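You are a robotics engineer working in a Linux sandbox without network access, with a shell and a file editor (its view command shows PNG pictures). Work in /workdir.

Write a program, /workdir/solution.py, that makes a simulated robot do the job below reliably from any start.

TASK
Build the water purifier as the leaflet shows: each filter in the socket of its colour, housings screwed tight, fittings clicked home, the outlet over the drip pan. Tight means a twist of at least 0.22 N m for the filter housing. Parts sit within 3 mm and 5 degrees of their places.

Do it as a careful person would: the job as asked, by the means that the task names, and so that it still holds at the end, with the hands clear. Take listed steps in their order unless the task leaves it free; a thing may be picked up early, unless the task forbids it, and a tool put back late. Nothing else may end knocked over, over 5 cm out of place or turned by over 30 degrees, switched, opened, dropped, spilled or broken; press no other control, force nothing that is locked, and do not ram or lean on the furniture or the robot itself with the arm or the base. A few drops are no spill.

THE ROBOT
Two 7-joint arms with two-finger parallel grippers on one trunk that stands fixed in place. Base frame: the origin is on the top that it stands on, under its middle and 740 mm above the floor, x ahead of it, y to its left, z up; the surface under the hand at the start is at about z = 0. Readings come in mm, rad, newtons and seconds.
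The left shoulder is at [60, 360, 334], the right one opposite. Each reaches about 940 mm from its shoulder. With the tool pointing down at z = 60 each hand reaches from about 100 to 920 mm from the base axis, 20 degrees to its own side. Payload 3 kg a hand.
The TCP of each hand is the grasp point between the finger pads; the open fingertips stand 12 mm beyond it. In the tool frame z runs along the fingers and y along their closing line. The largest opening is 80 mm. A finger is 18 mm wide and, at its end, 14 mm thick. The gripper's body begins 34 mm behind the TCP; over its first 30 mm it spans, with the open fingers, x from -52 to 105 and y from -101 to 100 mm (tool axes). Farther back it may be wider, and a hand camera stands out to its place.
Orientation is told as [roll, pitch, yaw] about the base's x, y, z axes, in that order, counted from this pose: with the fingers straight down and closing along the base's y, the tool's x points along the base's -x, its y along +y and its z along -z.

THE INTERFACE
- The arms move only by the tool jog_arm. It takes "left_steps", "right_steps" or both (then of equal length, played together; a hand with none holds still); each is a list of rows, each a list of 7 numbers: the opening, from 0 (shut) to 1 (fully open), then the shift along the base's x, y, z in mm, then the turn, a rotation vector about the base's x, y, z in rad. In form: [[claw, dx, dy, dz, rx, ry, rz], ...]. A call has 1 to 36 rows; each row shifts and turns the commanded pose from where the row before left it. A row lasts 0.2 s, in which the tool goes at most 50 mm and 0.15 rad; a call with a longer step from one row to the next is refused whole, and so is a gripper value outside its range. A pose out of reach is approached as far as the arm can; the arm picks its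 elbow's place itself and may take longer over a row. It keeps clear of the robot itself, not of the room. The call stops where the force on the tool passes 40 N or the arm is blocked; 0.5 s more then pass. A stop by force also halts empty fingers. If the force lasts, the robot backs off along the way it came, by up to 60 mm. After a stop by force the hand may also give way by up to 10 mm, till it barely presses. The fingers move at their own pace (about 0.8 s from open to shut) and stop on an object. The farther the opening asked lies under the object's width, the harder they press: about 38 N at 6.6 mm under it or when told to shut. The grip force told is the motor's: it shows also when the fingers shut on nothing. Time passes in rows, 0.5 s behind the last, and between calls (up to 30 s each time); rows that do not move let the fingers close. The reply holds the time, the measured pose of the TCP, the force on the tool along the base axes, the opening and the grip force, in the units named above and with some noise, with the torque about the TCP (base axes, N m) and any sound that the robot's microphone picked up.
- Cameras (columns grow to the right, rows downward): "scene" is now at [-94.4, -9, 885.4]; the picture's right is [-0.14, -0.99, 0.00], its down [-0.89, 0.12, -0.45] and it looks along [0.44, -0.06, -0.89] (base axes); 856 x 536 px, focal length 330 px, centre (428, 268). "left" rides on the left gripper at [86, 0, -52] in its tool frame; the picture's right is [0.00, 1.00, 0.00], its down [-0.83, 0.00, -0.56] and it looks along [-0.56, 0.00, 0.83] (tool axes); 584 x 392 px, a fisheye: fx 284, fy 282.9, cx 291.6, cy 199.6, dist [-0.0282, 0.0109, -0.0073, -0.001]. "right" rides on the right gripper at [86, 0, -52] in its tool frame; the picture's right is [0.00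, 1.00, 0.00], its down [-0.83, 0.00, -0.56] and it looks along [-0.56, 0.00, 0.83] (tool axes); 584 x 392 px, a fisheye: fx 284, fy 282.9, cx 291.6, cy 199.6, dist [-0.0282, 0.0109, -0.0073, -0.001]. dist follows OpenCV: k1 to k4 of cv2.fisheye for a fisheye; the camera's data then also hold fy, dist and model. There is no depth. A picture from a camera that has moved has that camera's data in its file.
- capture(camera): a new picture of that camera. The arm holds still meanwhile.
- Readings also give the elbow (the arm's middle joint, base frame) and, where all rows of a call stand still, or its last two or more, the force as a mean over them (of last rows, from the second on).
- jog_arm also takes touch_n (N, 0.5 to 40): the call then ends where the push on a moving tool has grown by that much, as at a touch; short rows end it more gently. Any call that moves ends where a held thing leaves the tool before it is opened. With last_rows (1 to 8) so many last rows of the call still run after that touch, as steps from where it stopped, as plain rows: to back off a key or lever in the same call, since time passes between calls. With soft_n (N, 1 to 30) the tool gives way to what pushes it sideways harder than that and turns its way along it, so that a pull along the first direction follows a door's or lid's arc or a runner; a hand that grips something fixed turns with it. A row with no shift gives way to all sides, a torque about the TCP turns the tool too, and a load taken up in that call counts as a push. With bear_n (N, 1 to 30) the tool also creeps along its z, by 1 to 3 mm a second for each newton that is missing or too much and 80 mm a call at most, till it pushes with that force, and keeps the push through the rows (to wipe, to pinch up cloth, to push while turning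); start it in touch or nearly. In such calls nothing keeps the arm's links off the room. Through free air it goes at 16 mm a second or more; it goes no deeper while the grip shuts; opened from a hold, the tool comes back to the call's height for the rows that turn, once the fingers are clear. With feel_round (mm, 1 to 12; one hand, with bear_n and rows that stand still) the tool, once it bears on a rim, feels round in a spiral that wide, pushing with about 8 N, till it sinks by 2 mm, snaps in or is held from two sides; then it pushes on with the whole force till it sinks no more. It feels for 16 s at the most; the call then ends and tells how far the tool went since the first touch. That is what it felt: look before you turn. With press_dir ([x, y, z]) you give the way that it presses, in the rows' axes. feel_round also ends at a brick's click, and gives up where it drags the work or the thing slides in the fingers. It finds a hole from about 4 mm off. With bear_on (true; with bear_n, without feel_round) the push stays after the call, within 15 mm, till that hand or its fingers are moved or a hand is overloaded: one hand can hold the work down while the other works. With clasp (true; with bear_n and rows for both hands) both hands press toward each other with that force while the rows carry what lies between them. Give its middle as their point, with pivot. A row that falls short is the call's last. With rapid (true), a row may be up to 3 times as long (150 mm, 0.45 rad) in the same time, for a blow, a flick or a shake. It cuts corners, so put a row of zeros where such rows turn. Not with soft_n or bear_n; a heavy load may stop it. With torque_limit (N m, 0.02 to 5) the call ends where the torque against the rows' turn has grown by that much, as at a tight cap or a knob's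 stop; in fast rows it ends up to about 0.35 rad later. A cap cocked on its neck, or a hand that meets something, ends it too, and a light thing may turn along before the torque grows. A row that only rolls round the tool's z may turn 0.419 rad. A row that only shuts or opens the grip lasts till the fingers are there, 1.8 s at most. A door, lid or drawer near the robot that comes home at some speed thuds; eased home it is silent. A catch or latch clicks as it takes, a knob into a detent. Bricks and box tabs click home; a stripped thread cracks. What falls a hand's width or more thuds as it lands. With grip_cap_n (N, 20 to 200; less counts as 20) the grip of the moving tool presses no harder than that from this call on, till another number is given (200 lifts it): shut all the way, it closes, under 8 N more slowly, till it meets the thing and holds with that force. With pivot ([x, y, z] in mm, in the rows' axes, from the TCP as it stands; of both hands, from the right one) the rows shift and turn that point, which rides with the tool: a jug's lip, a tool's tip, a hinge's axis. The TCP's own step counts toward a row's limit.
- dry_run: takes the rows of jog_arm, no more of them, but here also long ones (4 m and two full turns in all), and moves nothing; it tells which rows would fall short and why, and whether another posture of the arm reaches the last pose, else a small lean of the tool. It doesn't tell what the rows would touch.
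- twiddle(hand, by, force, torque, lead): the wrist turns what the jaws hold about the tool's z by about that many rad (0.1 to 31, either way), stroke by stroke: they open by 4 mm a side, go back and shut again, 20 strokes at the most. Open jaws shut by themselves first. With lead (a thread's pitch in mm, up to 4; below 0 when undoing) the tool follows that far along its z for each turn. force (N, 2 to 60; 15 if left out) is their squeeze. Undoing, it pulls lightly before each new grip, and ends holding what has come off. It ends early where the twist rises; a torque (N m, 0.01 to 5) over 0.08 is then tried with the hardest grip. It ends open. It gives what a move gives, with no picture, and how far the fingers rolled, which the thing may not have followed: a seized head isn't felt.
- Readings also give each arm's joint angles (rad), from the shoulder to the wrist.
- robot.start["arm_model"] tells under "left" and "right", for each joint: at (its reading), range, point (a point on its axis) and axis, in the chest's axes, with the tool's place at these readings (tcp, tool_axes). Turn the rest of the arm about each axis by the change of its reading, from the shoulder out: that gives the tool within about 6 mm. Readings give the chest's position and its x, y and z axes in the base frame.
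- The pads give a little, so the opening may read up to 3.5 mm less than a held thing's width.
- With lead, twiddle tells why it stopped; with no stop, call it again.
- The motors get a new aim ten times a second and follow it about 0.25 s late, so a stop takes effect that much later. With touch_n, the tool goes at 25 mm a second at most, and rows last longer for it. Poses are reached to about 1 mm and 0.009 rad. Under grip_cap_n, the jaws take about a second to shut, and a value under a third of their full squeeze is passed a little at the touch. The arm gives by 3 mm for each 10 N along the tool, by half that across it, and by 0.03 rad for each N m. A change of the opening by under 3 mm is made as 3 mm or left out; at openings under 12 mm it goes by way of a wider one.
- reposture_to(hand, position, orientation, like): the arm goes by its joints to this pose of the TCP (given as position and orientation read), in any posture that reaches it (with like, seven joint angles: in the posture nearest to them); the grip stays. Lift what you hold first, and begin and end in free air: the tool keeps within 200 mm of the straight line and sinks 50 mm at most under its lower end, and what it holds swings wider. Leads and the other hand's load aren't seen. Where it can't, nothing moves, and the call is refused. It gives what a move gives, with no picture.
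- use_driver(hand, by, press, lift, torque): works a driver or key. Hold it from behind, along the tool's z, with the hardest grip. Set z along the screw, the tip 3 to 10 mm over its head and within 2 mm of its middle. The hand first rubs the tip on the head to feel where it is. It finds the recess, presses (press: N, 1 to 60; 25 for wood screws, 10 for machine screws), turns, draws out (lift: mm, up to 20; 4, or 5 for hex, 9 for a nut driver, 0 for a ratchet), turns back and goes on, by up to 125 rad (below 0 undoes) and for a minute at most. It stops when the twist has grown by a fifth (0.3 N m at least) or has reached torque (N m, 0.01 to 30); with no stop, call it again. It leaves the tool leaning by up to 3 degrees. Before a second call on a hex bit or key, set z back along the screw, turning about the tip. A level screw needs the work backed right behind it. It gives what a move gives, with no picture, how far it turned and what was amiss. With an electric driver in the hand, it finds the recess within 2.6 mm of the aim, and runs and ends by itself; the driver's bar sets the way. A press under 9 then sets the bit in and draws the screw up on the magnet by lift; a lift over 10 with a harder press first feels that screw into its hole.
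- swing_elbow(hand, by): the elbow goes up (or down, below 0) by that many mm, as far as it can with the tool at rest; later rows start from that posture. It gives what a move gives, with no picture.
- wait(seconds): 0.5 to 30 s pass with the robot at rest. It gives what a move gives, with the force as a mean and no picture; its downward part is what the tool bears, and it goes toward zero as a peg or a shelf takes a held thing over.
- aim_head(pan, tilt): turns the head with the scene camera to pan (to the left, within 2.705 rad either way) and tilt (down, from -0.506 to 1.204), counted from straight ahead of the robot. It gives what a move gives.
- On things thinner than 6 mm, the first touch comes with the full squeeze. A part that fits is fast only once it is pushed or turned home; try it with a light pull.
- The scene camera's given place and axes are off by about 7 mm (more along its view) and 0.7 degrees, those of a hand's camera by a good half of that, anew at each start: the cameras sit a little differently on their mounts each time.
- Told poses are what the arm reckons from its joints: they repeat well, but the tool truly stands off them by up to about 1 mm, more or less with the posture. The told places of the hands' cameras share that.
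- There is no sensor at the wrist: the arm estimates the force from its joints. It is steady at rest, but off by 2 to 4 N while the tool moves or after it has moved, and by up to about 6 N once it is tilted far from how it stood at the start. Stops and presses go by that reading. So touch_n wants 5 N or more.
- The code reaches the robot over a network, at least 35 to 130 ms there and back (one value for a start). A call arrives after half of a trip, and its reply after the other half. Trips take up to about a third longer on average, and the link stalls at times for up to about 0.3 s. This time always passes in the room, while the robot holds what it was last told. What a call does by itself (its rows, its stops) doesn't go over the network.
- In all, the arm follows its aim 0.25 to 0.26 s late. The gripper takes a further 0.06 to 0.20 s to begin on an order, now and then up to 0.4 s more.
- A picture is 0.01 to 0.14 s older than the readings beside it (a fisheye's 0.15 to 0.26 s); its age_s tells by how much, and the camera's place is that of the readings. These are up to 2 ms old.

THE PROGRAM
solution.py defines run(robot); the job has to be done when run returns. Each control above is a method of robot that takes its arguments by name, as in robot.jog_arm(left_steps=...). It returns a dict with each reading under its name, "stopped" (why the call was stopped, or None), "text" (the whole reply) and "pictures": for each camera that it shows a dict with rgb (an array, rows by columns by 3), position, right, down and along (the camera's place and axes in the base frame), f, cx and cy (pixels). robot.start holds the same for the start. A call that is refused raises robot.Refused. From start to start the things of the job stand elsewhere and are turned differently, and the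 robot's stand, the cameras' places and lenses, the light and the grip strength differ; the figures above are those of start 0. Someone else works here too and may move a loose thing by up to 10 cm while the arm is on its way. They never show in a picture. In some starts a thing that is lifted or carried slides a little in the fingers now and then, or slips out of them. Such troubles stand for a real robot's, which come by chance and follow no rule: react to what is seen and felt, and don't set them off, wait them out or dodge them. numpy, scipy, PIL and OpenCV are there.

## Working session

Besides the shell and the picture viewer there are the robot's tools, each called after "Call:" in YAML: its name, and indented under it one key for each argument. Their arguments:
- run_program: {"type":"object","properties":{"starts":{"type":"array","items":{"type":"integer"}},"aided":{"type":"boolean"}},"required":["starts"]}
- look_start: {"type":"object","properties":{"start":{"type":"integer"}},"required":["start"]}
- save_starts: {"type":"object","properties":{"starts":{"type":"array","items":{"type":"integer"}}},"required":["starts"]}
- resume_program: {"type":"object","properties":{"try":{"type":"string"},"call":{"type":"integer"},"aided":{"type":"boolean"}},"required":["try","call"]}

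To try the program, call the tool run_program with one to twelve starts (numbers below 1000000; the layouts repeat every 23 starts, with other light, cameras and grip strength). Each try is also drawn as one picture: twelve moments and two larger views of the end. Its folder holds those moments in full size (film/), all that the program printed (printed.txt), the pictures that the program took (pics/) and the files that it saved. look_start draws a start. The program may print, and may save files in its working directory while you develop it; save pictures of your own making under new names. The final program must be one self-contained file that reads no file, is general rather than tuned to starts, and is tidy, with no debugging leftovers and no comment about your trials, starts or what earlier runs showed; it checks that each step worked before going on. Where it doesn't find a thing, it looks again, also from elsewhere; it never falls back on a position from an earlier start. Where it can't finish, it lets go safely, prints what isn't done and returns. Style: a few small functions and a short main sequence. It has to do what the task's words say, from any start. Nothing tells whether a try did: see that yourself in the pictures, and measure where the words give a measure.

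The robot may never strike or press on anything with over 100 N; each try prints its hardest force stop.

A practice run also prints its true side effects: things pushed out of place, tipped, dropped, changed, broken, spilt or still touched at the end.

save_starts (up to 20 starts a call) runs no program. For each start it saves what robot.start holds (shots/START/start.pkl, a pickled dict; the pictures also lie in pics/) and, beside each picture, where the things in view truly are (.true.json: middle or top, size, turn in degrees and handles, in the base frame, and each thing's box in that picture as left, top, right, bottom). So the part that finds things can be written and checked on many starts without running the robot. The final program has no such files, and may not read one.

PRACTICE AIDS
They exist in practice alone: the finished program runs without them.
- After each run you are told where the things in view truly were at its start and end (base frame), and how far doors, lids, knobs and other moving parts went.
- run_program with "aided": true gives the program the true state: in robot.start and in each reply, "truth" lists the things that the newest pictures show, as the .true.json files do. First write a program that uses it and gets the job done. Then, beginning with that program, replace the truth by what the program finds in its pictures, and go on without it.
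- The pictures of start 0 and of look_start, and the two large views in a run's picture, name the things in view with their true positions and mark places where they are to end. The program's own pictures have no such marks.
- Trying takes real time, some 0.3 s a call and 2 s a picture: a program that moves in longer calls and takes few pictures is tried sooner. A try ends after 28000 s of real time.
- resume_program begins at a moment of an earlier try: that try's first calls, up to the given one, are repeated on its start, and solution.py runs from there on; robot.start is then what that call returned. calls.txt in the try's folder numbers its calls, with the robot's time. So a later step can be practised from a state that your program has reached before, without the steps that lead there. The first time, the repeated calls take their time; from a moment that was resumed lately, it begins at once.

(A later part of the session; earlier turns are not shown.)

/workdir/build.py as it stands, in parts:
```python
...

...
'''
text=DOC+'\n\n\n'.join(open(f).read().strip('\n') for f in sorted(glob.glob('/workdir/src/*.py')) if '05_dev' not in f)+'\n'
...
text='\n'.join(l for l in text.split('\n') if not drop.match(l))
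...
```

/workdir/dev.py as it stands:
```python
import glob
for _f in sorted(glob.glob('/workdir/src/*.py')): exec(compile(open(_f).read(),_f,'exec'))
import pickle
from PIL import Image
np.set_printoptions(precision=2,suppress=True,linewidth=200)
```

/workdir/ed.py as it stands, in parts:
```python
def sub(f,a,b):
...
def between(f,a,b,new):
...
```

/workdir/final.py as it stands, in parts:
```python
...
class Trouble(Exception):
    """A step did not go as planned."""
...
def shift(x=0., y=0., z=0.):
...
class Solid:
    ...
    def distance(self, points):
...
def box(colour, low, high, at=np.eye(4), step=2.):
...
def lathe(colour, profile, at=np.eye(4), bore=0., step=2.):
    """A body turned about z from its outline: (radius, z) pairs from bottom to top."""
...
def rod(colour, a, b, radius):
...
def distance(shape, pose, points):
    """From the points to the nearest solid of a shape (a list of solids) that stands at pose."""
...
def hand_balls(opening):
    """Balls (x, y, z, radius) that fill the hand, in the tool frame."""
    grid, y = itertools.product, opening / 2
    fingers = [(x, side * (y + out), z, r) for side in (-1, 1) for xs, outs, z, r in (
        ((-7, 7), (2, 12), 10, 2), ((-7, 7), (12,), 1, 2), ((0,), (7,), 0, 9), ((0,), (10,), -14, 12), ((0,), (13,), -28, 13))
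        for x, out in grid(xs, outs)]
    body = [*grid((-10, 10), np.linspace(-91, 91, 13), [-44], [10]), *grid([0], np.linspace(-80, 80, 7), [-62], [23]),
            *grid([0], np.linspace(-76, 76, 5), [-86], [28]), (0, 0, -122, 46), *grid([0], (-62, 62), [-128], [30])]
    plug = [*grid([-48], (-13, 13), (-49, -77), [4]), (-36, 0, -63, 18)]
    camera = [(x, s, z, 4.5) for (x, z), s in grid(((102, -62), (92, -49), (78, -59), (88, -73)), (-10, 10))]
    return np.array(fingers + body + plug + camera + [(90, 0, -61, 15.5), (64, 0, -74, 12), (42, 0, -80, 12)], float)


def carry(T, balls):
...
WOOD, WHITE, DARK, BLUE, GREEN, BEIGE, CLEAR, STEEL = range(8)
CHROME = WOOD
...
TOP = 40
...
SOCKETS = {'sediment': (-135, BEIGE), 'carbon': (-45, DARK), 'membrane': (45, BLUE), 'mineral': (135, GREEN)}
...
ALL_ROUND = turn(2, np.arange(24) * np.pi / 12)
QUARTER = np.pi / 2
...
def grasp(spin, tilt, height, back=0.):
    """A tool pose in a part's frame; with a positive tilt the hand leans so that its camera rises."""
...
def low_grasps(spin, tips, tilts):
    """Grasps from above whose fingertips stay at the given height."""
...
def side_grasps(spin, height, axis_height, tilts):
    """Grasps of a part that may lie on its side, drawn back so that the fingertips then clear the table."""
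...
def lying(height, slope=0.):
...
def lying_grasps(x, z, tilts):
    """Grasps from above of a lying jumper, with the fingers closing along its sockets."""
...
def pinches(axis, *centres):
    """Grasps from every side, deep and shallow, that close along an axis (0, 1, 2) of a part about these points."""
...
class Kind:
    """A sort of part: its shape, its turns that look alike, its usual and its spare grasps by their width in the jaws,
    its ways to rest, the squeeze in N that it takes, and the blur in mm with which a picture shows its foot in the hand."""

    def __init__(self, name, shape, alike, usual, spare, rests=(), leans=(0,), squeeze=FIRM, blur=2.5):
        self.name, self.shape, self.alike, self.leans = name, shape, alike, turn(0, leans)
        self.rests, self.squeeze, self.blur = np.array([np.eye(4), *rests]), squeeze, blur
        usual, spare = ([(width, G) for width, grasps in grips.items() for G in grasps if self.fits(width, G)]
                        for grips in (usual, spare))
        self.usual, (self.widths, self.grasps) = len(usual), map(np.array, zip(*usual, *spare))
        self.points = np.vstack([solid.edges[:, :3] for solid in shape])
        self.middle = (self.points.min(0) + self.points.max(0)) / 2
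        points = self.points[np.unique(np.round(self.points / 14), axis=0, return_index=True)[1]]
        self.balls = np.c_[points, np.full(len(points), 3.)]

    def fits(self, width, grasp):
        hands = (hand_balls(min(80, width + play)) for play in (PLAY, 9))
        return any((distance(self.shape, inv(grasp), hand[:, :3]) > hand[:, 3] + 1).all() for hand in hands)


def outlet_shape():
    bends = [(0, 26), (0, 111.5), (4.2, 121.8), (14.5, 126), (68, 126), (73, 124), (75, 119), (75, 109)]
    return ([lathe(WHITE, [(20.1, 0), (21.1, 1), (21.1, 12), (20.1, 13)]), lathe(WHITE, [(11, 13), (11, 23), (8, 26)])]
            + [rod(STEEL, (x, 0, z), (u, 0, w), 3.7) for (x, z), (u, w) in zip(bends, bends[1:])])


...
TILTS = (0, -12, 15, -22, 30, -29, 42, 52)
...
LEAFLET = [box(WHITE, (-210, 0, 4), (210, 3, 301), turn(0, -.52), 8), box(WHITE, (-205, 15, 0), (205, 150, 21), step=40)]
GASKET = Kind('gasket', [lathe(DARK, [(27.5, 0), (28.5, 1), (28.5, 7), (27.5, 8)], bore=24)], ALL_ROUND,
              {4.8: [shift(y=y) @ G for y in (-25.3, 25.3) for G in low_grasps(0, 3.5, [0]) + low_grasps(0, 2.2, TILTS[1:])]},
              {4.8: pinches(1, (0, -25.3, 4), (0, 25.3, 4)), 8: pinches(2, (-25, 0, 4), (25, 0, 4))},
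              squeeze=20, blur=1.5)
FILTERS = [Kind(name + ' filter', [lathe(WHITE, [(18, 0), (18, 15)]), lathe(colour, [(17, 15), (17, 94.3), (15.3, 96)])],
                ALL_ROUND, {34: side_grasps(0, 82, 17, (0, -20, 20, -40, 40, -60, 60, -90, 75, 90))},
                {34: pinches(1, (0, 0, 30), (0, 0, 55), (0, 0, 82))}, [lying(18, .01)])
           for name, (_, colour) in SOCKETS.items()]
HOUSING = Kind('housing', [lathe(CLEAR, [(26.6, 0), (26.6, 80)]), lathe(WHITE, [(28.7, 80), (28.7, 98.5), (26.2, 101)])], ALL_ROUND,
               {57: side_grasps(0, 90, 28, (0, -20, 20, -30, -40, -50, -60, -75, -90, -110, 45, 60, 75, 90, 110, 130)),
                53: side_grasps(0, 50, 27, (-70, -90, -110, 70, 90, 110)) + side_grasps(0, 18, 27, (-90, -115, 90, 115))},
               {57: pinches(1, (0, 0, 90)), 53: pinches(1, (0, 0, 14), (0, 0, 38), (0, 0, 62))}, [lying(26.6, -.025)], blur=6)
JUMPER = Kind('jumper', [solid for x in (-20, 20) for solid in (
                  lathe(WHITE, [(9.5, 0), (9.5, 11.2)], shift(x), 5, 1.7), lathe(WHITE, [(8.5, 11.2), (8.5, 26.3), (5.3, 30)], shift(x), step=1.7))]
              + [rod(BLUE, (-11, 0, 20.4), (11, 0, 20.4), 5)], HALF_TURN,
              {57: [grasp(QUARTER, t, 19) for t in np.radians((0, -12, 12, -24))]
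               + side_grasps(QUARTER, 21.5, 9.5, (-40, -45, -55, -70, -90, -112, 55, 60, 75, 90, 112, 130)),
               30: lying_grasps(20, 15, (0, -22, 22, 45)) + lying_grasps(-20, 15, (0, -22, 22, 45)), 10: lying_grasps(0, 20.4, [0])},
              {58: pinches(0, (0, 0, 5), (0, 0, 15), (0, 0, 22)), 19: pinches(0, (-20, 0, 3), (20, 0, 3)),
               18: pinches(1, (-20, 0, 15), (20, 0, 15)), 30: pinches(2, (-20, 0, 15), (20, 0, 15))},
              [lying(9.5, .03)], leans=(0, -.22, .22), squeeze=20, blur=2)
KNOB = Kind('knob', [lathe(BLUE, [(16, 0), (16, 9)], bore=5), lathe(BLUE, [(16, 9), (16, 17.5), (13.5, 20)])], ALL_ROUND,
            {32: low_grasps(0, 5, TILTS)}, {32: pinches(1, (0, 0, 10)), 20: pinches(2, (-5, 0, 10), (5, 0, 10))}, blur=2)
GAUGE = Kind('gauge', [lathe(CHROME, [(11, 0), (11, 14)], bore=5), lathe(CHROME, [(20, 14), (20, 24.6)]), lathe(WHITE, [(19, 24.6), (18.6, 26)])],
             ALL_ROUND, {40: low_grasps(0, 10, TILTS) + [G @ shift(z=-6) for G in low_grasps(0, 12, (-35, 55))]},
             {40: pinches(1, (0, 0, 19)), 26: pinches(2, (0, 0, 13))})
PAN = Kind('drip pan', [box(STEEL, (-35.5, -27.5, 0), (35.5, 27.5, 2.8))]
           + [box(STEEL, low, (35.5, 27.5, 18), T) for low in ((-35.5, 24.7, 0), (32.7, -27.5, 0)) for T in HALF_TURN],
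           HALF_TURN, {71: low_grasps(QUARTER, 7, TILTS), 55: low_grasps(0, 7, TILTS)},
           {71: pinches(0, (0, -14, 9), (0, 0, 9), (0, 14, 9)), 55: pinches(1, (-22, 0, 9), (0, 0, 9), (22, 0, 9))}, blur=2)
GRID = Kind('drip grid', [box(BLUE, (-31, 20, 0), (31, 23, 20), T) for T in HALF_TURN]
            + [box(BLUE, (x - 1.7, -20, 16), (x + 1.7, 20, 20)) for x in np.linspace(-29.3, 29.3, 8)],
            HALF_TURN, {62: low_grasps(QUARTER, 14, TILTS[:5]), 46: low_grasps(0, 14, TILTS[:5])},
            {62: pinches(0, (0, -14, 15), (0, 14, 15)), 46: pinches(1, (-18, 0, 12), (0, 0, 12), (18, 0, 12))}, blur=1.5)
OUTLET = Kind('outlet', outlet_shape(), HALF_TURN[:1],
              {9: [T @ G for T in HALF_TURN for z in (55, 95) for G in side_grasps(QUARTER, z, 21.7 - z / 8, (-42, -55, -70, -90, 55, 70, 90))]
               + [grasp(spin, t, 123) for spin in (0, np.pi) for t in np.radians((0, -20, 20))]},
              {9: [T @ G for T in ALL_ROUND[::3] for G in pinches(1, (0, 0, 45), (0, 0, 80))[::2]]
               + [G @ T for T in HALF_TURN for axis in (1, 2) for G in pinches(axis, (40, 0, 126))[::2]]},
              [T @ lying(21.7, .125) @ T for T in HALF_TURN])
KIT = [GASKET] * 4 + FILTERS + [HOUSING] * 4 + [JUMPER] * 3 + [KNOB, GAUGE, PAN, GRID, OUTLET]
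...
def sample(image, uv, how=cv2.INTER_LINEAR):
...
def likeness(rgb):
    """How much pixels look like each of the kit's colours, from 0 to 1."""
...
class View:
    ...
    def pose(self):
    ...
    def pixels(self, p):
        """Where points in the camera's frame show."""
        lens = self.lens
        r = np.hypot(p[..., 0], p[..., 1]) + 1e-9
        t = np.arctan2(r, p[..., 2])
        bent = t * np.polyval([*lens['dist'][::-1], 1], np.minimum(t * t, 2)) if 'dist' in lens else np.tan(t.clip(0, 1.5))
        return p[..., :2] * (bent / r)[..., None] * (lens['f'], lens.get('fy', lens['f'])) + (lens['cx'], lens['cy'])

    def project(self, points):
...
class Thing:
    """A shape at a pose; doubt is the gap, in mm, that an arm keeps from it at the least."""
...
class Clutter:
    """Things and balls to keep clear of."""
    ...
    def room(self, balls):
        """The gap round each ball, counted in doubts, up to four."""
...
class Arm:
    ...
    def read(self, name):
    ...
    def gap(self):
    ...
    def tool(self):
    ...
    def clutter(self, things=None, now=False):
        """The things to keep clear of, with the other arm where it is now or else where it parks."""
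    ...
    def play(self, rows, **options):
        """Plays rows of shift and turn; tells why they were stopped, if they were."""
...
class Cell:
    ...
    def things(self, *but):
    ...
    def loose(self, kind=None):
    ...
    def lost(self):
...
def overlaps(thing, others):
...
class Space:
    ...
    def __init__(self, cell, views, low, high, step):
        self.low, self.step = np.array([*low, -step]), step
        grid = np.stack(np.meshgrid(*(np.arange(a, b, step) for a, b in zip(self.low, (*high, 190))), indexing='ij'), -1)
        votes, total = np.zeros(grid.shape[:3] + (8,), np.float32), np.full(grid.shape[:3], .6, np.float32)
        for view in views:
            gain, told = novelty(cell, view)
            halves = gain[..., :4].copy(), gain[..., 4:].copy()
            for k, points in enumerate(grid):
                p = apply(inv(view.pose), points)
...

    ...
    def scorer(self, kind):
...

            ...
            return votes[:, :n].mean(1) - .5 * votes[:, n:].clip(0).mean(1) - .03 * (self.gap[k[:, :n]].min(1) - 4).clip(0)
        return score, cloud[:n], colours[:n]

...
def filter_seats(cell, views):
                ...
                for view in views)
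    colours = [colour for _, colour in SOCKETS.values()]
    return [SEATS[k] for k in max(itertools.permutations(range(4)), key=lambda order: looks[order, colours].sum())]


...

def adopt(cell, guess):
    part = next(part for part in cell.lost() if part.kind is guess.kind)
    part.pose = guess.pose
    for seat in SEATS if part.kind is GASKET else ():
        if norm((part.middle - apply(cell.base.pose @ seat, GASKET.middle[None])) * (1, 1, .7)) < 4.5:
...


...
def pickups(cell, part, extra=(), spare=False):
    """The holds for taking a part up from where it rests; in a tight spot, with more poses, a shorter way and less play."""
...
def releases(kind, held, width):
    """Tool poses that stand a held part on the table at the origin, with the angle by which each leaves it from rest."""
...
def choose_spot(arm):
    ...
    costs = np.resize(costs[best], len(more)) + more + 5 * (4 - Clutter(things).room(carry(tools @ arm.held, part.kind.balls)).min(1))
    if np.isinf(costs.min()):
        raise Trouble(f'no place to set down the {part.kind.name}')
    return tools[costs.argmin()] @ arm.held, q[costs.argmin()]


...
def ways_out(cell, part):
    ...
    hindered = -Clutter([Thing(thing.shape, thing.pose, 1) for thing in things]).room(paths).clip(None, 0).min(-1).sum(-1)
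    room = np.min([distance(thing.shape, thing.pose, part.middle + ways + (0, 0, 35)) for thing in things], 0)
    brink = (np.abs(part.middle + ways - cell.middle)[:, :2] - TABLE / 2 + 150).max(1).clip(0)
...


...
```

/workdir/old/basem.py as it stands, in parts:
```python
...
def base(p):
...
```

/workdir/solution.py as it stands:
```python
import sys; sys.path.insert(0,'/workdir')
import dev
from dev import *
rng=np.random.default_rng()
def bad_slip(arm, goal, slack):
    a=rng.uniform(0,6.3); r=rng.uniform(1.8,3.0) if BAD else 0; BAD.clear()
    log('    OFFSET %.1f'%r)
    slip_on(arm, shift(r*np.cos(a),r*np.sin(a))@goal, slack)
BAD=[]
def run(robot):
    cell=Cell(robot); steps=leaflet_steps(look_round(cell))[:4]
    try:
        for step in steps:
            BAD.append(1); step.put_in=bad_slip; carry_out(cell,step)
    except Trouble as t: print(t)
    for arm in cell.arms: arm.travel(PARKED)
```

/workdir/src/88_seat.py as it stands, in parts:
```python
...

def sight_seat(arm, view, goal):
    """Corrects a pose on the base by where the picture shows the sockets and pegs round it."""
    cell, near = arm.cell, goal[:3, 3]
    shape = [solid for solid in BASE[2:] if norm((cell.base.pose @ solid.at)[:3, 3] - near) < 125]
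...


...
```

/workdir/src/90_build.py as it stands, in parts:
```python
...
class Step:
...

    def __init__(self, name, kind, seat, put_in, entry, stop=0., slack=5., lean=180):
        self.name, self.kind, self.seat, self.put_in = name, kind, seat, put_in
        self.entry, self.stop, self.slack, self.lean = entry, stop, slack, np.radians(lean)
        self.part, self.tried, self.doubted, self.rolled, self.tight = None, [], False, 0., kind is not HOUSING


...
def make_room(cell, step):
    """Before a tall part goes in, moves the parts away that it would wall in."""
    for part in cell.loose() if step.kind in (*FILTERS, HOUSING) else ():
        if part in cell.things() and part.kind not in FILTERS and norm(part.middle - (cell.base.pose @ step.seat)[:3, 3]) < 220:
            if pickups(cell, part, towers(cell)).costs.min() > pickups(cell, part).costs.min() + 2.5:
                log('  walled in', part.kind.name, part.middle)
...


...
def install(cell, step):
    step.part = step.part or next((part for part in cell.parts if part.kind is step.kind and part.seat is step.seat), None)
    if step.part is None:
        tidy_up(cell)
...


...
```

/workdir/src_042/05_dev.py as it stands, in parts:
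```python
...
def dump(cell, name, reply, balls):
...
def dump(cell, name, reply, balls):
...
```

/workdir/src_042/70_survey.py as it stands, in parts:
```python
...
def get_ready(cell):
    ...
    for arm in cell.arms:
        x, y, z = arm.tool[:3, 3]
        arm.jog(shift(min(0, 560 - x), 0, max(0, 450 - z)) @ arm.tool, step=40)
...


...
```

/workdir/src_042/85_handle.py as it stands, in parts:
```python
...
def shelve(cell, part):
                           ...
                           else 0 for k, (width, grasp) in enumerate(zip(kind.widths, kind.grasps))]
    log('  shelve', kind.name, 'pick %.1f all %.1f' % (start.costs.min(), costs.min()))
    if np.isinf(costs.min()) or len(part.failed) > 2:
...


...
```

```bash
cd /workdir; cat > wrap.py <<'E'
import tokenize,io,ast,glob,re,textwrap
W=120
def once(text,skip):
    lines=text.split('\n'); toks=list(tokenize.generate_tokens(io.StringIO(text).readline))
    stack=[]; c={}; prev=None
    for t in toks:
        n=t.start[0]
        if stack and prev and prev.end[0]==n and len(lines[n-1])>W and t.type!=tokenize.NL:
            pen=None
            if prev.string==',': pen=0
            if t.string in('for',): pen=-4
            if t.string in('if','and','or','else'): pen=-1
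            if t.string in('+','-') and t.start[1]>prev.end[1] and prev.string!=',': pen=2
            if t.string in('*','@','/') and t.start[1]>prev.end[1] and prev.string!=',': pen=5
            if pen is not None:
                a=lines[n-1][:t.start[1]].rstrip(); b=' '*stack[-1]+lines[n-1][t.start[1]:]
                if len(a)<=W and len(b)<=W: c.setdefault(n,[]).append((10*len(stack)+pen+abs(len(a)-len(b))/15+stack[-1]/20,a,b))
        if t.type==tokenize.OP and t.string in '([{': stack.append(t.end[1])
        if t.type==tokenize.OP and t.string in ')]}': stack.pop()
        prev=t
    for n in sorted(c,reverse=True):
        if re.match(r'\s*(log\(|say\(|if .*: log\()',lines[n-1]): continue
        _,a,b=min(c[n]); lines[n-1:n]=[a,b]; print(a);print(b)
    return '\n'.join(lines)
for f in sorted(glob.glob('/workdir/src/*.py')):
    if '05_dev' in f: continue
    s=open(f).read(); t=once(s,None); assert ast.dump(ast.parse(s))==ast.dump(ast.parse(t)); open(f,'w').write(t)
E
cp -r src src_043; python3 wrap.py | cut -c1-121; python3 build.py; echo; awk 'length($0)>120{print FNR": "$0}' final.py
```

```text
        ((-7, 7), (2, 12), 10, 2), ((-7, 7), (12,), 1, 2), ((0,), (7,), 0, 9), ((0,), (10,), -14, 12),
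                                                                                      ((0,), (13,), -28, 13))
              {9: [T @ G for T in HALF_TURN for z in (55, 95)
                   for G in side_grasps(QUARTER, z, 21.7 - z / 8, (-42, -55, -70, -90, 55, 70, 90))]
            {62: pinches(0, (0, -14, 15), (0, 14, 15)), 46: pinches(1, (-18, 0, 12), (0, 0, 12), (18, 0, 12))},
            blur=1.5)
           {71: pinches(0, (0, -14, 9), (0, 0, 9), (0, 14, 9)), 55: pinches(1, (-22, 0, 9), (0, 0, 9), (22, 0, 9))},
           blur=2)
GAUGE = Kind('gauge', [lathe(CHROME, [(11, 0), (11, 14)], bore=5),
                       lathe(CHROME, [(20, 14), (20, 24.6)]), lathe(WHITE, [(19, 24.6), (18.6, 26)])],
            {32: low_grasps(0, 5, TILTS)},
            {32: pinches(1, (0, 0, 10)), 20: pinches(2, (-5, 0, 10), (5, 0, 10))}, blur=2)
KNOB = Kind('knob', [lathe(BLUE, [(16, 0), (16, 9)], bore=5), lathe(BLUE, [(16, 9), (16, 17.5), (13.5, 20)])],
            ALL_ROUND,
               30: lying_grasps(20, 15, (0, -22, 22, 45)) + lying_grasps(-20, 15, (0, -22, 22, 45)),
               10: lying_grasps(0, 20.4, [0])},
                  lathe(WHITE, [(9.5, 0), (9.5, 11.2)], shift(x), 5,
                        1.7), lathe(WHITE, [(8.5, 11.2), (8.5, 26.3), (5.3, 30)], shift(x), step=1.7))]
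               {57: pinches(1, (0, 0, 90)), 53: pinches(1, (0, 0, 14), (0, 0, 38), (0, 0, 62))},
               [lying(26.6, -.025)], blur=6)
                53: side_grasps(0, 50, 27, (-70, -90, -110, 70, 90, 110))
                + side_grasps(0, 18, 27, (-90, -115, 90, 115))},
HOUSING = Kind('housing', [lathe(CLEAR, [(26.6, 0), (26.6, 80)]),
                           lathe(WHITE, [(28.7, 80), (28.7, 98.5), (26.2, 101)])], ALL_ROUND,
FILTERS = [Kind(name + ' filter',
                [lathe(WHITE, [(18, 0), (18, 15)]), lathe(colour, [(17, 15), (17, 94.3), (15.3, 96)])],
              {4.8: [shift(y=y) @ G for y in (-25.3, 25.3)
                     for G in low_grasps(0, 3.5, [0]) + low_grasps(0, 2.2, TILTS[1:])]},
LEAFLET = [box(WHITE, (-210, 0, 4), (210, 3, 301), turn(0, -.52), 8),
           box(WHITE, (-205, 15, 0), (205, 150, 21), step=40)]
            + [lathe(colour, [(23.1, 0), (23.1, RIM - TOP)], seat, 18.5)
               for seat, (_, colour) in zip(SEATS, SOCKETS.values())]
    return ([box(WHITE, (-189.4, -99.4, 2), (189.4, 99.4, TOP - 2), step=8),
             box(WHITE, (-188, -98, 9), (188, 98, TOP), step=500)]
        bent = t * np.polyval([*lens['dist'][::-1], 1],
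                              np.minimum(t * t, 2)) if 'dist' in lens else np.tan(t.clip(0, 1.5))
                     np.maximum(pale * (1 - .4 * ramp(light, 4.65, 4.9)),
                                .5 * ramp(np.hypot(red, blue), .42, .3) * ramp(light, 3.7, 4)),
    return any(distance(other.shape, other.pose, balls[:, :3]).min() < -2
               or other.kind and norm(other.middle - thing.middle) < 24
    return chart.matches(kind.shape, pose, reach + 12,
                         np.arange(0, 2 * np.pi / turns, 7 / reach if turns < 3 else 7), count)
            scores.append(sum(w * self.votes.take(8 * self.cells + k, mode='clip')
                              for w, k in zip(weights, offsets)) - 1)
        grid = np.meshgrid(self.heights, *(np.arange(a - 25 * cell, b + 25 * cell, cell) for a, b in zip(low, high)),
                           indexing='ij')
        gate = np.where(self.outline[:, None], .05 + .3 * inner + ramp(inner - outer, 0, .5),
                        .05 + .3 * np.maximum(inner, outer))
            tried = poses @ frame(moves[:, :3],
                                  Rotation.from_rotvec(moves[:, 3:] / norm(cloud, axis=1).mean()).as_matrix())
            niche = np.c_[poses[:, :2, 3] // 90,
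                          (poses[:, 2, :3] @ ups.reshape(-1, 3).T).argmax(1) % ups.shape[1]] @ (9000, 90, 1)
            return votes[:, :n].mean(1) - .5 * votes[:,
                                                     n:].clip(0).mean(1) - .03 * (self.gap[k[:, :n]].min(1) - 4).clip(0)
        return np.ravel_multi_index(np.moveaxis(np.round((points - self.low) / self.step).astype(int), -1, 0),
                                    self.size, 'clip')
        self.gap = 3 * np.concatenate([clutter.room(np.dstack([points, 0 * points[..., 0]])).ravel()
                                       for points in grid])
        grid = np.stack(np.meshgrid(*(np.arange(a, b, step) for a, b in zip(self.low, (*high, 190))), indexing='ij'),
                        -1)
            rest = light[plate] - terms @ np.linalg.lstsq(terms * weights[:, None],
                                                          light[plate] * weights, rcond=None)[0]
    recognise(views + close, cell.things(), cell.parts,
              cell.middle[:2] - TABLE / 2 + 20, cell.middle[:2] + TABLE / 2 - 20)
    looks = sum((likeness(sample(view.rgb, view.project(rims)))
                 * sample(view.open, view.project(rims))[..., None]).mean(1)
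    others = [Thing(part.shape, pose @ inv(cell.base.pose) @ part.pose, 2)
              for part in cell.parts if part.seat is not None]
        if merit > .5 and any(part.kind is guess.kind
                              for part in cell.lost()) and not overlaps(guess, cell.things(cell.base)):
             if norm(ray := view.pose[:3, 3] - part.middle) < min(600, 3 * ray[2])
             and Sight(view, part, others).clear > .6]
    costs = np.resize(costs[best], len(more)) + more + 5 * (4 - Clutter(things).room(carry(tools @ arm.held,
                                                                                           part.kind.balls)).min(1))
        found = [Holds(cell, kind, part.pose @ finer,
                       [Thing(t.shape, t.pose, t.doubt / 4) for t in things], 45, 6, spare=True)]
    tools = (frame(tops)[:, None, None] @ ALL_ROUND[:, None]
             @ low_grasps(0, 0, (0, -15, 15, -30, 30, 50))).reshape(-1, 4, 4)
    hindered = -Clutter([Thing(thing.shape, thing.pose, 1) for thing in things]).room(paths).clip(None,
                                                                                                  0).min(-1).sum(-1)
    costs = start.costs + [12 * releases(kind, inv(grasp), width)[1].min() + (k >= kind.usual)
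                           if np.isfinite(start.costs[:, k]).any()
        fits = [fitted(spreads, aside=aside, skew=skew) for aside in (0, -7, 7)
                for skew in (0, -.2, .2) if steady < .45]
    costs = [cost + extra(q) + np.minimum(cost, 5).mean() + .2 * (arm is not cell.active)
             for arm, (cost, q) in zip(cell.arms, rated)]
    return view.pose[2, 3] > TOP + 70 and whole.seen > 20 and (support < .3 or norm(whole.pose @ inv(cell.base.pose)
                                                                                    @ goal - goal) > 6)
    step.part = step.part or next((part for part in cell.parts if part.kind is step.kind and part.seat is step.seat),
                                  None)
        if part in cell.things() and part.kind not in FILTERS and norm(part.middle
                                                                       - (cell.base.pose @ step.seat)[:3, 3]) < 220:
               Step('drip pan', PAN, PAN_SEAT, slide_in, 5, slack=2),
               Step('drip grid', GRID, PAN_SEAT @ shift(z=4), slide_in, 14, 3),
            + [Step(f'housing {k}', HOUSING, seat @ shift(z=8), slide_in, 88, 10, 2.5)
               for k, seat in enumerate(SEATS, 1)]

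328:     its ways to rest, the squeeze in N that it takes, and the blur in mm with which a picture shows its foot in the hand."""
722:         """Goes slowly down till it pushes with a force; unlike a press, this does not plunge where the work gives way."""
727:         """Goes straight by the joints to a posture, in pieces that the robot accepts; tells whether it took that one."""
1065:     """For each pixel, how much more it looks like each colour than like the bare table or base; and where that is told."""
1087:     """A grid of points, each with the colours that the pictures show there unaccounted for, and its gap to known things."""
1378:     """Whether pictures that show a part's place well fail to show the part there. Several close ones also refit its pose."""
1439:     """Finds the base and the parts that have left their places: at the leads, then round a spot, then all over the table."""
1528:     """The holds for taking a part up from where it rests; in a tight spot, with more poses, a shorter way and less play."""
1546:     """Tool poses that stand a held part on the table at the origin, with the angle by which each leaves it from rest."""
1810:     """Presses on the high side of a gasket that is wedged on its socket, and draws it out and down, clear of the rim."""
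1824:     """Lowers a part into its seat; where it stops on a rim, presses and tries a little to each side while the grip holds steady."""
```

```bash
cd /workdir; python3 - <<'E'
from ed import *
between('20_arm.py',"    fingers = [","    body = ","""    layers = (((-7, 7), (2, 12), 10, 2), ((-7, 7), (12,), 1, 2),
              ((0,), (7,), 0, 9), ((0,), (10,), -14, 12), ((0,), (13,), -28, 13))
    fingers = [(x, side * (y + out), z, r) for side in (-1, 1) for xs, outs, z, r in layers for x, out in grid(xs, outs)]
""".replace("for side in (-1, 1) for xs, outs, z, r in layers for x, out in grid(xs, outs)]","for side in (-1, 1) for xs, outs, z, r in layers\n               for x, out in grid(xs, outs)]"))
between('30_kit.py',"GASKET = Kind(","KIT = ",'''GASKET = Kind(
    'gasket', [lathe(DARK, [(27.5, 0), (28.5, 1), (28.5, 7), (27.5, 8)], bore=24)], ALL_ROUND,
    usual={4.8: [shift(y=y) @ G for y in (-25.3, 25.3) for G in low_grasps(0, 3.5, [0]) + low_grasps(0, 2.2, TILTS[1:])]},
    spare={4.8: pinches(1, (0, -25.3, 4), (0, 25.3, 4)), 8: pinches(2, (-25, 0, 4), (25, 0, 4))}, squeeze=20, blur=1.5)
FILTERS = [Kind(
    name + ' filter', [lathe(WHITE, [(18, 0), (18, 15)]), lathe(colour, [(17, 15), (17, 94.3), (15.3, 96)])], ALL_ROUND,
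    usual={34: side_grasps(0, 82, 17, (0, -20, 20, -40, 40, -60, 60, -90, 75, 90))},
    spare={34: pinches(1, (0, 0, 30), (0, 0, 55), (0, 0, 82))}, rests=[lying(18, .01)])
    for name, (_, colour) in SOCKETS.items()]
HOUSING = Kind(
    'housing', [lathe(CLEAR, [(26.6, 0), (26.6, 80)]), lathe(WHITE, [(28.7, 80), (28.7, 98.5), (26.2, 101)])], ALL_ROUND,
    usual={57: side_grasps(0, 90, 28, (0, -20, 20, -30, -40, -50, -60, -75, -90, -110, 45, 60, 75, 90, 110, 130)),
           53: side_grasps(0, 50, 27, (-70, -90, -110, 70, 90, 110)) + side_grasps(0, 18, 27, (-90, -115, 90, 115))},
    spare={57: pinches(1, (0, 0, 90)), 53: pinches(1, (0, 0, 14), (0, 0, 38), (0, 0, 62))},
    rests=[lying(26.6, -.025)], blur=6)
JUMPER = Kind(
    'jumper', jumper_shape(), HALF_TURN,
    usual={57: [grasp(QUARTER, t, 19) for t in np.radians((0, -12, 12, -24))]
           + side_grasps(QUARTER, 21.5, 9.5, (-40, -45, -55, -70, -90, -112, 55, 60, 75, 90, 112, 130)),
           30: lying_grasps(20, 15, (0, -22, 22, 45)) + lying_grasps(-20, 15, (0, -22, 22, 45)),
           10: lying_grasps(0, 20.4, [0])},
    spare={58: pinches(0, (0, 0, 5), (0, 0, 15), (0, 0, 22)), 19: pinches(0, (-20, 0, 3), (20, 0, 3)),
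           18: pinches(1, (-20, 0, 15), (20, 0, 15)), 30: pinches(2, (-20, 0, 15), (20, 0, 15))},
    rests=[lying(9.5, .03)], leans=(0, -.22, .22), squeeze=20, blur=2)
KNOB = Kind(
    'knob', [lathe(BLUE, [(16, 0), (16, 9)], bore=5), lathe(BLUE, [(16, 9), (16, 17.5), (13.5, 20)])], ALL_ROUND,
    usual={32: low_grasps(0, 5, TILTS)},
    spare={32: pinches(1, (0, 0, 10)), 20: pinches(2, (-5, 0, 10), (5, 0, 10))}, blur=2)
GAUGE = Kind(
    'gauge', [lathe(CHROME, [(11, 0), (11, 14)], bore=5), lathe(CHROME, [(20, 14), (20, 24.6)]),
              lathe(WHITE, [(19, 24.6), (18.6, 26)])], ALL_ROUND,
    usual={40: low_grasps(0, 10, TILTS) + [G @ shift(z=-6) for G in low_grasps(0, 12, (-35, 55))]},
    spare={40: pinches(1, (0, 0, 19)), 26: pinches(2, (0, 0, 13))})
PAN = Kind(
    'drip pan', [box(STEEL, (-35.5, -27.5, 0), (35.5, 27.5, 2.8))]
    + [box(STEEL, low, (35.5, 27.5, 18), T) for low in ((-35.5, 24.7, 0), (32.7, -27.5, 0)) for T in HALF_TURN],
    HALF_TURN, usual={71: low_grasps(QUARTER, 7, TILTS), 55: low_grasps(0, 7, TILTS)},
    spare={71: pinches(0, (0, -14, 9), (0, 0, 9), (0, 14, 9)), 55: pinches(1, (-22, 0, 9), (0, 0, 9), (22, 0, 9))},
    blur=2)
GRID = Kind(
    'drip grid', [box(BLUE, (-31, 20, 0), (31, 23, 20), T) for T in HALF_TURN]
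    + [box(BLUE, (x - 1.7, -20, 16), (x + 1.7, 20, 20)) for x in np.linspace(-29.3, 29.3, 8)], HALF_TURN,
    usual={62: low_grasps(QUARTER, 14, TILTS[:5]), 46: low_grasps(0, 14, TILTS[:5])},
    spare={62: pinches(0, (0, -14, 15), (0, 14, 15)), 46: pinches(1, (-18, 0, 12), (0, 0, 12), (18, 0, 12))}, blur=1.5)
OUTLET = Kind(
    'outlet', outlet_shape(), HALF_TURN[:1],
    usual={9: [T @ G for T in HALF_TURN for z in (55, 95)
               for G in side_grasps(QUARTER, z, 21.7 - z / 8, (-42, -55, -70, -90, 55, 70, 90))]
           + [grasp(spin, t, 123) for spin in (0, np.pi) for t in np.radians((0, -20, 20))]},
    spare={9: [T @ G for T in ALL_ROUND[::3] for G in pinches(1, (0, 0, 45), (0, 0, 80))[::2]]
           + [G @ T for T in HALF_TURN for axis in (1, 2) for G in pinches(axis, (40, 0, 126))[::2]]},
    rests=[T @ lying(21.7, .125) @ T for T in HALF_TURN])
''')
sub('30_kit.py',"""    usual={4.8: [shift(y=y) @ G for y in (-25.3, 25.3) for G in low_grasps(0, 3.5, [0]) + low_grasps(0, 2.2, TILTS[1:])]},""","""    usual={4.8: [shift(y=y) @ G for y in (-25.3, 25.3)
                 for G in low_grasps(0, 3.5, [0]) + low_grasps(0, 2.2, TILTS[1:])]},""")
sub('30_kit.py',"""(26.2, 101)])], ALL_ROUND,
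    usual={57: side_grasps(0, 90""","""(26.2, 101)])],
    ALL_ROUND,
    usual={57: side_grasps(0, 90""")
sub('30_kit.py',"def outlet_shape():","""def jumper_shape():
    ends = [(lathe(WHITE, [(9.5, 0), (9.5, 11.2)], shift(x), 5, 1.7),
             lathe(WHITE, [(8.5, 11.2), (8.5, 26.3), (5.3, 30)], shift(x), step=1.7)) for x in (-20, 20)]
    return [*ends[0], *ends[1], rod(BLUE, (-11, 0, 20.4), (11, 0, 20.4), 5)]


def outlet_shape():""")
between('30_kit.py','    """A sort of part','\n\n    def __init__(self, name','''    """A sort of part: its shape, its turns that look alike, its usual and its spare grasps by their width in the jaws,
    its ways to rest, the squeeze in N that it takes, and the blur with which a picture shows its foot in the hand."""''')
between('35_view.py',"        bent = t * np.polyval","        return p[..., :2] * (bent","""        if 'dist' in lens:
            bent = t * np.polyval([*lens['dist'][::-1], 1], np.minimum(t * t, 2))
        else:
            bent = np.tan(t.clip(0, 1.5))
""")
between('65_find.py',"            return votes[:, :n].mean(1)","        return score, cloud","""            floating = (self.gap[k[:, :n]].min(1) - 4).clip(0)
            return votes[:, :n].mean(1) - .5 * votes[:, n:].clip(0).mean(1) - .03 * floating
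""")
between('65_find.py',"        grid = np.stack(np.meshgrid(","        votes, total = np.zeros(grid","""        spans = [np.arange(a, b, step) for a, b in zip(self.low, (*high, 190))]
        grid = np.stack(np.meshgrid(*spans, indexing='ij'), -1)
""")
between('70_survey.py',"    looks = sum((likeness","    colours = [colour","""    spots = [(view, view.project(rims)) for view in views]
    looks = sum((likeness(sample(view.rgb, uv)) * sample(view.open, uv)[..., None]).mean(1) for view, uv in spots)
""")
between('75_search.py',"        if merit > .5 and any(","            adopt(cell, guess)\n\n\ndef sight_base","""        wanted = any(part.kind is guess.kind for part in cell.lost())
        if merit > .5 and wanted and not overlaps(guess, cell.things(cell.base)):
""")
between('80_choose.py',"    costs = np.resize(costs[best]","    if np.isinf(costs.min()):\n        raise Trouble(f'no place","""    room = Clutter(things).room(carry(tools @ arm.held, part.kind.balls)).min(1)
    costs = np.resize(costs[best], len(more)) + more + 5 * (4 - room)
""")
between('85_handle.py',"    hindered = -Clutter(","    room = np.min([distance(thing.shape, thing.pose, part.middle + ways","""    clutter = Clutter([Thing(thing.shape, thing.pose, 1) for thing in things])
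    hindered = -clutter.room(paths).clip(None, 0).min(-1).sum(-1)
""")
between('85_handle.py',"    costs = start.costs + [12","    log('  shelve'","""    costs = start.costs.copy()
    for k in np.flatnonzero(np.isfinite(costs).any(0)):
        costs[:, k] += 12 * releases(kind, inv(kind.grasps[k]), kind.widths[k])[1].min() + (k >= kind.usual)
""")
between('88_seat.py',"    return view.pose[2, 3] > TOP + 70","\n\ndef sight_seat","""    moved = norm(whole.pose @ inv(cell.base.pose) @ goal - goal)
    return view.pose[2, 3] > TOP + 70 and whole.seen > 20 and (support < .3 or moved > 6)
""")
between('90_build.py',"    step.part = step.part or next(","    if step.part is None:","""    seated = (part for part in cell.parts if part.kind is step.kind and part.seat is step.seat)
    step.part = step.part or next(seated, None)
""")
between('90_build.py',"    for part in cell.loose() if step.kind in","            if pickups(cell, part, towers","""    seat = (cell.base.pose @ step.seat)[:3, 3]
    for part in cell.loose() if step.kind in (*FILTERS, HOUSING) else ():
        if part in cell.things() and part.kind not in FILTERS and norm(part.middle - seat) < 220:
""")
for f,a,b in [
('50_robot.py',"Goes slowly down till it pushes with a force; unlike a press, this does not plunge where the work gives way.","Goes slowly down till it pushes with a force; unlike a press, it does not plunge when the work yields."),
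('50_robot.py',"Goes straight by the joints to a posture, in pieces that the robot accepts; tells whether it took that one.","Goes straight by the joints to a posture, in pieces that the robot accepts; tells whether it got there."),
('65_find.py',"For each pixel, how much more it looks like each colour than like the bare table or base; and where that is told.","How much more each pixel looks like each colour than like the bare table or base; and where that is told."),
('65_find.py',"A grid of points, each with the colours that the pictures show there unaccounted for, and its gap to known things.","A grid of points, each with the colours seen there that are unaccounted for, and its gap to known things."),
('75_search.py',"Whether pictures that show a part's place well fail to show the part there. Several close ones also refit its pose.","Whether pictures with a good view of a part's place fail to show it. Several close ones also refit its pose."),
('75_search.py',"Finds the base and the parts that have left their places: at the leads, then round a spot, then all over the table.","Finds the base and the lost parts: at the leads, then round a spot, then all over the table."),
('80_choose.py',"The holds for taking a part up from where it rests; in a tight spot, with more poses, a shorter way and less play.","The holds for taking a part up; in a tight spot, with more poses, a shorter way and less play."),
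('80_choose.py',"Tool poses that stand a held part on the table at the origin, with the angle by which each leaves it from rest.","Tool poses that stand a held part on the table at the origin, and the angle by which each is off a rest."),
('88_seat.py',"Presses on the high side of a gasket that is wedged on its socket, and draws it out and down, clear of the rim.","Presses on the high side of a gasket that is wedged on its socket, and draws it off the rim and down."),
('88_seat.py',"Lowers a part into its seat; where it stops on a rim, presses and tries a little to each side while the grip holds steady.","Lowers a part into its seat; on a rim, it presses and tries a little to each side while the grip is steady."),
]: sub(f,a,b)
E
python3 build.py; awk 'length($0)>120{print FNR": "$0}' final.py
cat > cmp.py <<'E'
import glob,numpy as np,runpy
old={}
for f in sorted(glob.glob('/workdir/src_043/*.py')): exec(compile(open(f).read(),f,'exec'),old)
new=runpy.run_path('/workdir/final.py')
for a,b in zip(old['KIT'],new['KIT']):
    assert all(np.array_equal(getattr(a,k),getattr(b,k)) for k in ('grasps','widths','rests','leans','balls','points','alike','squeeze','blur','usual','name')),a.name
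assert np.array_equal(old['hand_balls'](30),new['hand_balls'](30)); print('same')
# undefined / unused names
import ast,builtins,symtable
src=open('/workdir/final.py').read(); top=symtable.symtable(src,'f','exec'); used=set()
def walk(t):
    for s in t.get_symbols():
        if s.is_referenced() and (s.is_global() or t is top):
            used.add(s.get_name())
            if s.get_name() not in new and not hasattr(builtins,s.get_name()): print('UNDEFINED',s.get_name(),t.get_name())
    for c in t.get_children(): walk(c)
walk(top)
print('unused globals',[s.get_name() for s in top.get_symbols() if s.get_name() not in used])
tree=ast.parse(src)
for fn in ast.walk(tree):
    if isinstance(fn,ast.FunctionDef):
        st={n.id for n in ast.walk(fn) if isinstance(n,ast.Name) and isinstance(n.ctx,ast.Store)}|{a.arg for a in fn.args.args}
        ld={n.id for n in ast.walk(fn) if isinstance(n,ast.Name) and isinstance(n.ctx,ast.Load)}
        if st-ld-{'_','self'}: print('unused local',fn.name,st-ld-{'_','self'})
sa={n.attr for n in ast.walk(tree) if isinstance(n,ast.Attribute) and isinstance(n.ctx,ast.Store)}|{f.name for c in ast.walk(tree) if isinstance(c,ast.ClassDef) for f in c.body if isinstance(f,ast.FunctionDef)}
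la={n.attr for n in ast.walk(tree) if isinstance(n,ast.Attribute) and isinstance(n.ctx,ast.Load)}
print('unused attrs',sa-la)
E
python3 cmp.py; grep -n -B3 -A1 "^# ----" final.py | head -30; tail -50 final.py
```

```text
same
UNDEFINED balls top
UNDEFINED x top
UNDEFINED y top
UNDEFINED G top
UNDEFINED name top
UNDEFINED colour top
UNDEFINED t top
UNDEFINED low top
UNDEFINED T top
UNDEFINED z top
UNDEFINED spin top
UNDEFINED axis top
unused globals ['run', '_']
unused local get_ready {'y'}
unused local slip_on {'slack'}
unused attrs set()
30-        self.part = part
31-
32-
33:# ---------------------------------------------------------------- frames
34-
--
75-    return v / (norm(v, axis=-1, keepdims=True) + 1e-12)
76-
77-
78:# ---------------------------------------------------------------- shapes
79-
--
147-    return np.min([solid.distance(local) for solid in shape], axis=0)
148-
149-
150:# ---------------------------------------------------------------- the arms' build
151-
--
258-    return q, (norm(miss, axis=-1) < 1e-3) & (leeway(q) > .05)
259-
260-
261:# ---------------------------------------------------------------- the kit
262-
--
418-PLAINEST_FIRST = FILTERS + [GRID, KNOB, HOUSING, JUMPER, OUTLET, GAUGE, PAN, GASKET]
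419-
420-
421:# ---------------------------------------------------------------- pictures
422-
--


def recover(cell, trouble):
    if isinstance(trouble, Blocked) and not cell.active.load:
        return unblock(cell, trouble.part)
    cell.leads.append(spot := cell.active.tool[:3, 3] * (1, 1, 0))
    free_hand(cell.active)
    search(cell, spot)


def carry_out(cell, step):
    """Does a step; after trouble it gets its bearings and tries again, several times."""
    trouble = None
    for _ in range(14):
        try:
            if trouble:
                recover(cell, trouble)
            return install(cell, step)
        except (Trouble, cell.robot.Refused) as caught:
            trouble = caught
            print(f'Trouble with the step "{step.name}": {trouble}.')
    raise trouble


def give_up(arm):
    """Empties a hand: at a free spot if it can, else by lowering its load till that rests."""
    with contextlib.suppress(Trouble):
        free_hand(arm)
    if arm.load:
        with contextlib.suppress(Trouble):
            arm.jog(shift(z=-arm.tool[2, 3]) @ arm.tool, touch_n=6)
            let_go(arm, arm.tool @ arm.held)


def run(robot):
    cell, steps = Cell(robot), leaflet_steps(SEATS)
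    try:
        steps = leaflet_steps(look_round(cell))
        with contextlib.suppress(Trouble):
            if cell.lost():
                search(cell, cell.base.middle)
        while steps:
            carry_out(cell, steps[0])
            steps.pop(0)
    except (Trouble, robot.Refused) as trouble:
        print(f'Stopped because {trouble}. Not done: {", ".join(step.name for step in steps)}.')
        give_up(cell.active)
    for arm in cell.arms:
        with contextlib.suppress(Trouble):
            arm.travel(PARKED)
```

```bash
cd /workdir; python3 - <<'E'
from ed import *
sub('70_survey.py',"x, y, z = arm.tool[:3, 3]","x, _, z = arm.tool[:3, 3]")
E
python3 build.py; python3 - <<'E'
import ast,glob,difflib
def U(d): return '\n'.join(ast.unparse(ast.parse(open(f).read())) for f in sorted(glob.glob(d+'/*.py')) if '30_kit' not in f).split('\n')
for l in difflib.unified_diff(U('src_043'),U('src'),n=0,lineterm=''):
    if not l.startswith('@@') and '"""' not in l: print(l[:190])
E
timeout 500 python3 t21.py 3 2>&1 | tail -4 | cut -c1-200
```

```text
--- 
+++ 
-    fingers = [(x, side * (y + out), z, r) for side in (-1, 1) for xs, outs, z, r in (((-7, 7), (2, 12), 10, 2), ((-7, 7), (12,), 1, 2), ((0,), (7,), 0, 9), ((0,), (10,), -14, 12), ((0,), (
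+    layers = (((-7, 7), (2, 12), 10, 2), ((-7, 7), (12,), 1, 2), ((0,), (7,), 0, 9), ((0,), (10,), -14, 12), ((0,), (13,), -28, 13))
+    fingers = [(x, side * (y + out), z, r) for side in (-1, 1) for xs, outs, z, r in layers for x, out in grid(xs, outs)]
-        bent = t * np.polyval([*lens['dist'][::-1], 1], np.minimum(t * t, 2)) if 'dist' in lens else np.tan(t.clip(0, 1.5))
+        if 'dist' in lens:
+            bent = t * np.polyval([*lens['dist'][::-1], 1], np.minimum(t * t, 2))
+        else:
+            bent = np.tan(t.clip(0, 1.5))
-        grid = np.stack(np.meshgrid(*(np.arange(a, b, step) for a, b in zip(self.low, (*high, 190))), indexing='ij'), -1)
+        spans = [np.arange(a, b, step) for a, b in zip(self.low, (*high, 190))]
+        grid = np.stack(np.meshgrid(*spans, indexing='ij'), -1)
-            return votes[:, :n].mean(1) - 0.5 * votes[:, n:].clip(0).mean(1) - 0.03 * (self.gap[k[:, :n]].min(1) - 4).clip(0)
+            floating = (self.gap[k[:, :n]].min(1) - 4).clip(0)
+            return votes[:, :n].mean(1) - 0.5 * votes[:, n:].clip(0).mean(1) - 0.03 * floating
-        x, y, z = arm.tool[:3, 3]
+        x, _, z = arm.tool[:3, 3]
-    looks = sum(((likeness(sample(view.rgb, view.project(rims))) * sample(view.open, view.project(rims))[..., None]).mean(1) for view in views))
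+    spots = [(view, view.project(rims)) for view in views]
+    looks = sum(((likeness(sample(view.rgb, uv)) * sample(view.open, uv)[..., None]).mean(1) for view, uv in spots))
-        if merit > 0.5 and any((part.kind is guess.kind for part in cell.lost())) and (not overlaps(guess, cell.things(cell.base))):
+        wanted = any((part.kind is guess.kind for part in cell.lost()))
+        if merit > 0.5 and wanted and (not overlaps(guess, cell.things(cell.base))):
-    costs = np.resize(costs[best], len(more)) + more + 5 * (4 - Clutter(things).room(carry(tools @ arm.held, part.kind.balls)).min(1))
+    room = Clutter(things).room(carry(tools @ arm.held, part.kind.balls)).min(1)
+    costs = np.resize(costs[best], len(more)) + more + 5 * (4 - room)
-    costs = start.costs + [12 * releases(kind, inv(grasp), width)[1].min() + (k >= kind.usual) if np.isfinite(start.costs[:, k]).any() else 0 for k, (width, grasp) in enumerate(zip(kind.wid
+    costs = start.costs.copy()
+    for k in np.flatnonzero(np.isfinite(costs).any(0)):
+        costs[:, k] += 12 * releases(kind, inv(kind.grasps[k]), kind.widths[k])[1].min() + (k >= kind.usual)
-    hindered = -Clutter([Thing(thing.shape, thing.pose, 1) for thing in things]).room(paths).clip(None, 0).min(-1).sum(-1)
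+    clutter = Clutter([Thing(thing.shape, thing.pose, 1) for thing in things])
+    hindered = -clutter.room(paths).clip(None, 0).min(-1).sum(-1)
-    return view.pose[2, 3] > TOP + 70 and whole.seen > 20 and (support < 0.3 or norm(whole.pose @ inv(cell.base.pose) @ goal - goal) > 6)
+    moved = norm(whole.pose @ inv(cell.base.pose) @ goal - goal)
+    return view.pose[2, 3] > TOP + 70 and whole.seen > 20 and (support < 0.3 or moved > 6)
+    seat = (cell.base.pose @ step.seat)[:3, 3]
-        if part in cell.things() and part.kind not in FILTERS and (norm(part.middle - (cell.base.pose @ step.seat)[:3, 3]) < 220):
+        if part in cell.things() and part.kind not in FILTERS and (norm(part.middle - seat) < 220):
-    step.part = step.part or next((part for part in cell.parts if part.kind is step.kind and part.seat is step.seat), None)
+    seated = (part for part in cell.parts if part.kind is step.kind and part.seat is step.seat)
+    step.part = step.part or next(seated, None)
3 69s  gas:R(1) gas:R(1) gas:L(1) gas:R4:-0/16(10) fil:R(0) fil:R(0) fil:L(0) fil:R(0) hou:R(1) hou:R(2) hou:R(1) hou:R(2) hou:L(1) jum:R(2) jum:L(2) jum:R(1) jum:R(1) jum:R(2) jum:L(2) gau:R(1) kno:L
```

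```bash
cd /workdir; rm -rf src_044; cp -r src src_044; cp final.py solution.py; cp final.py final_044.py; md5sum solution.py
```

```text
5c7c0257d9f5c5939f54c388611b1927  solution.py
```

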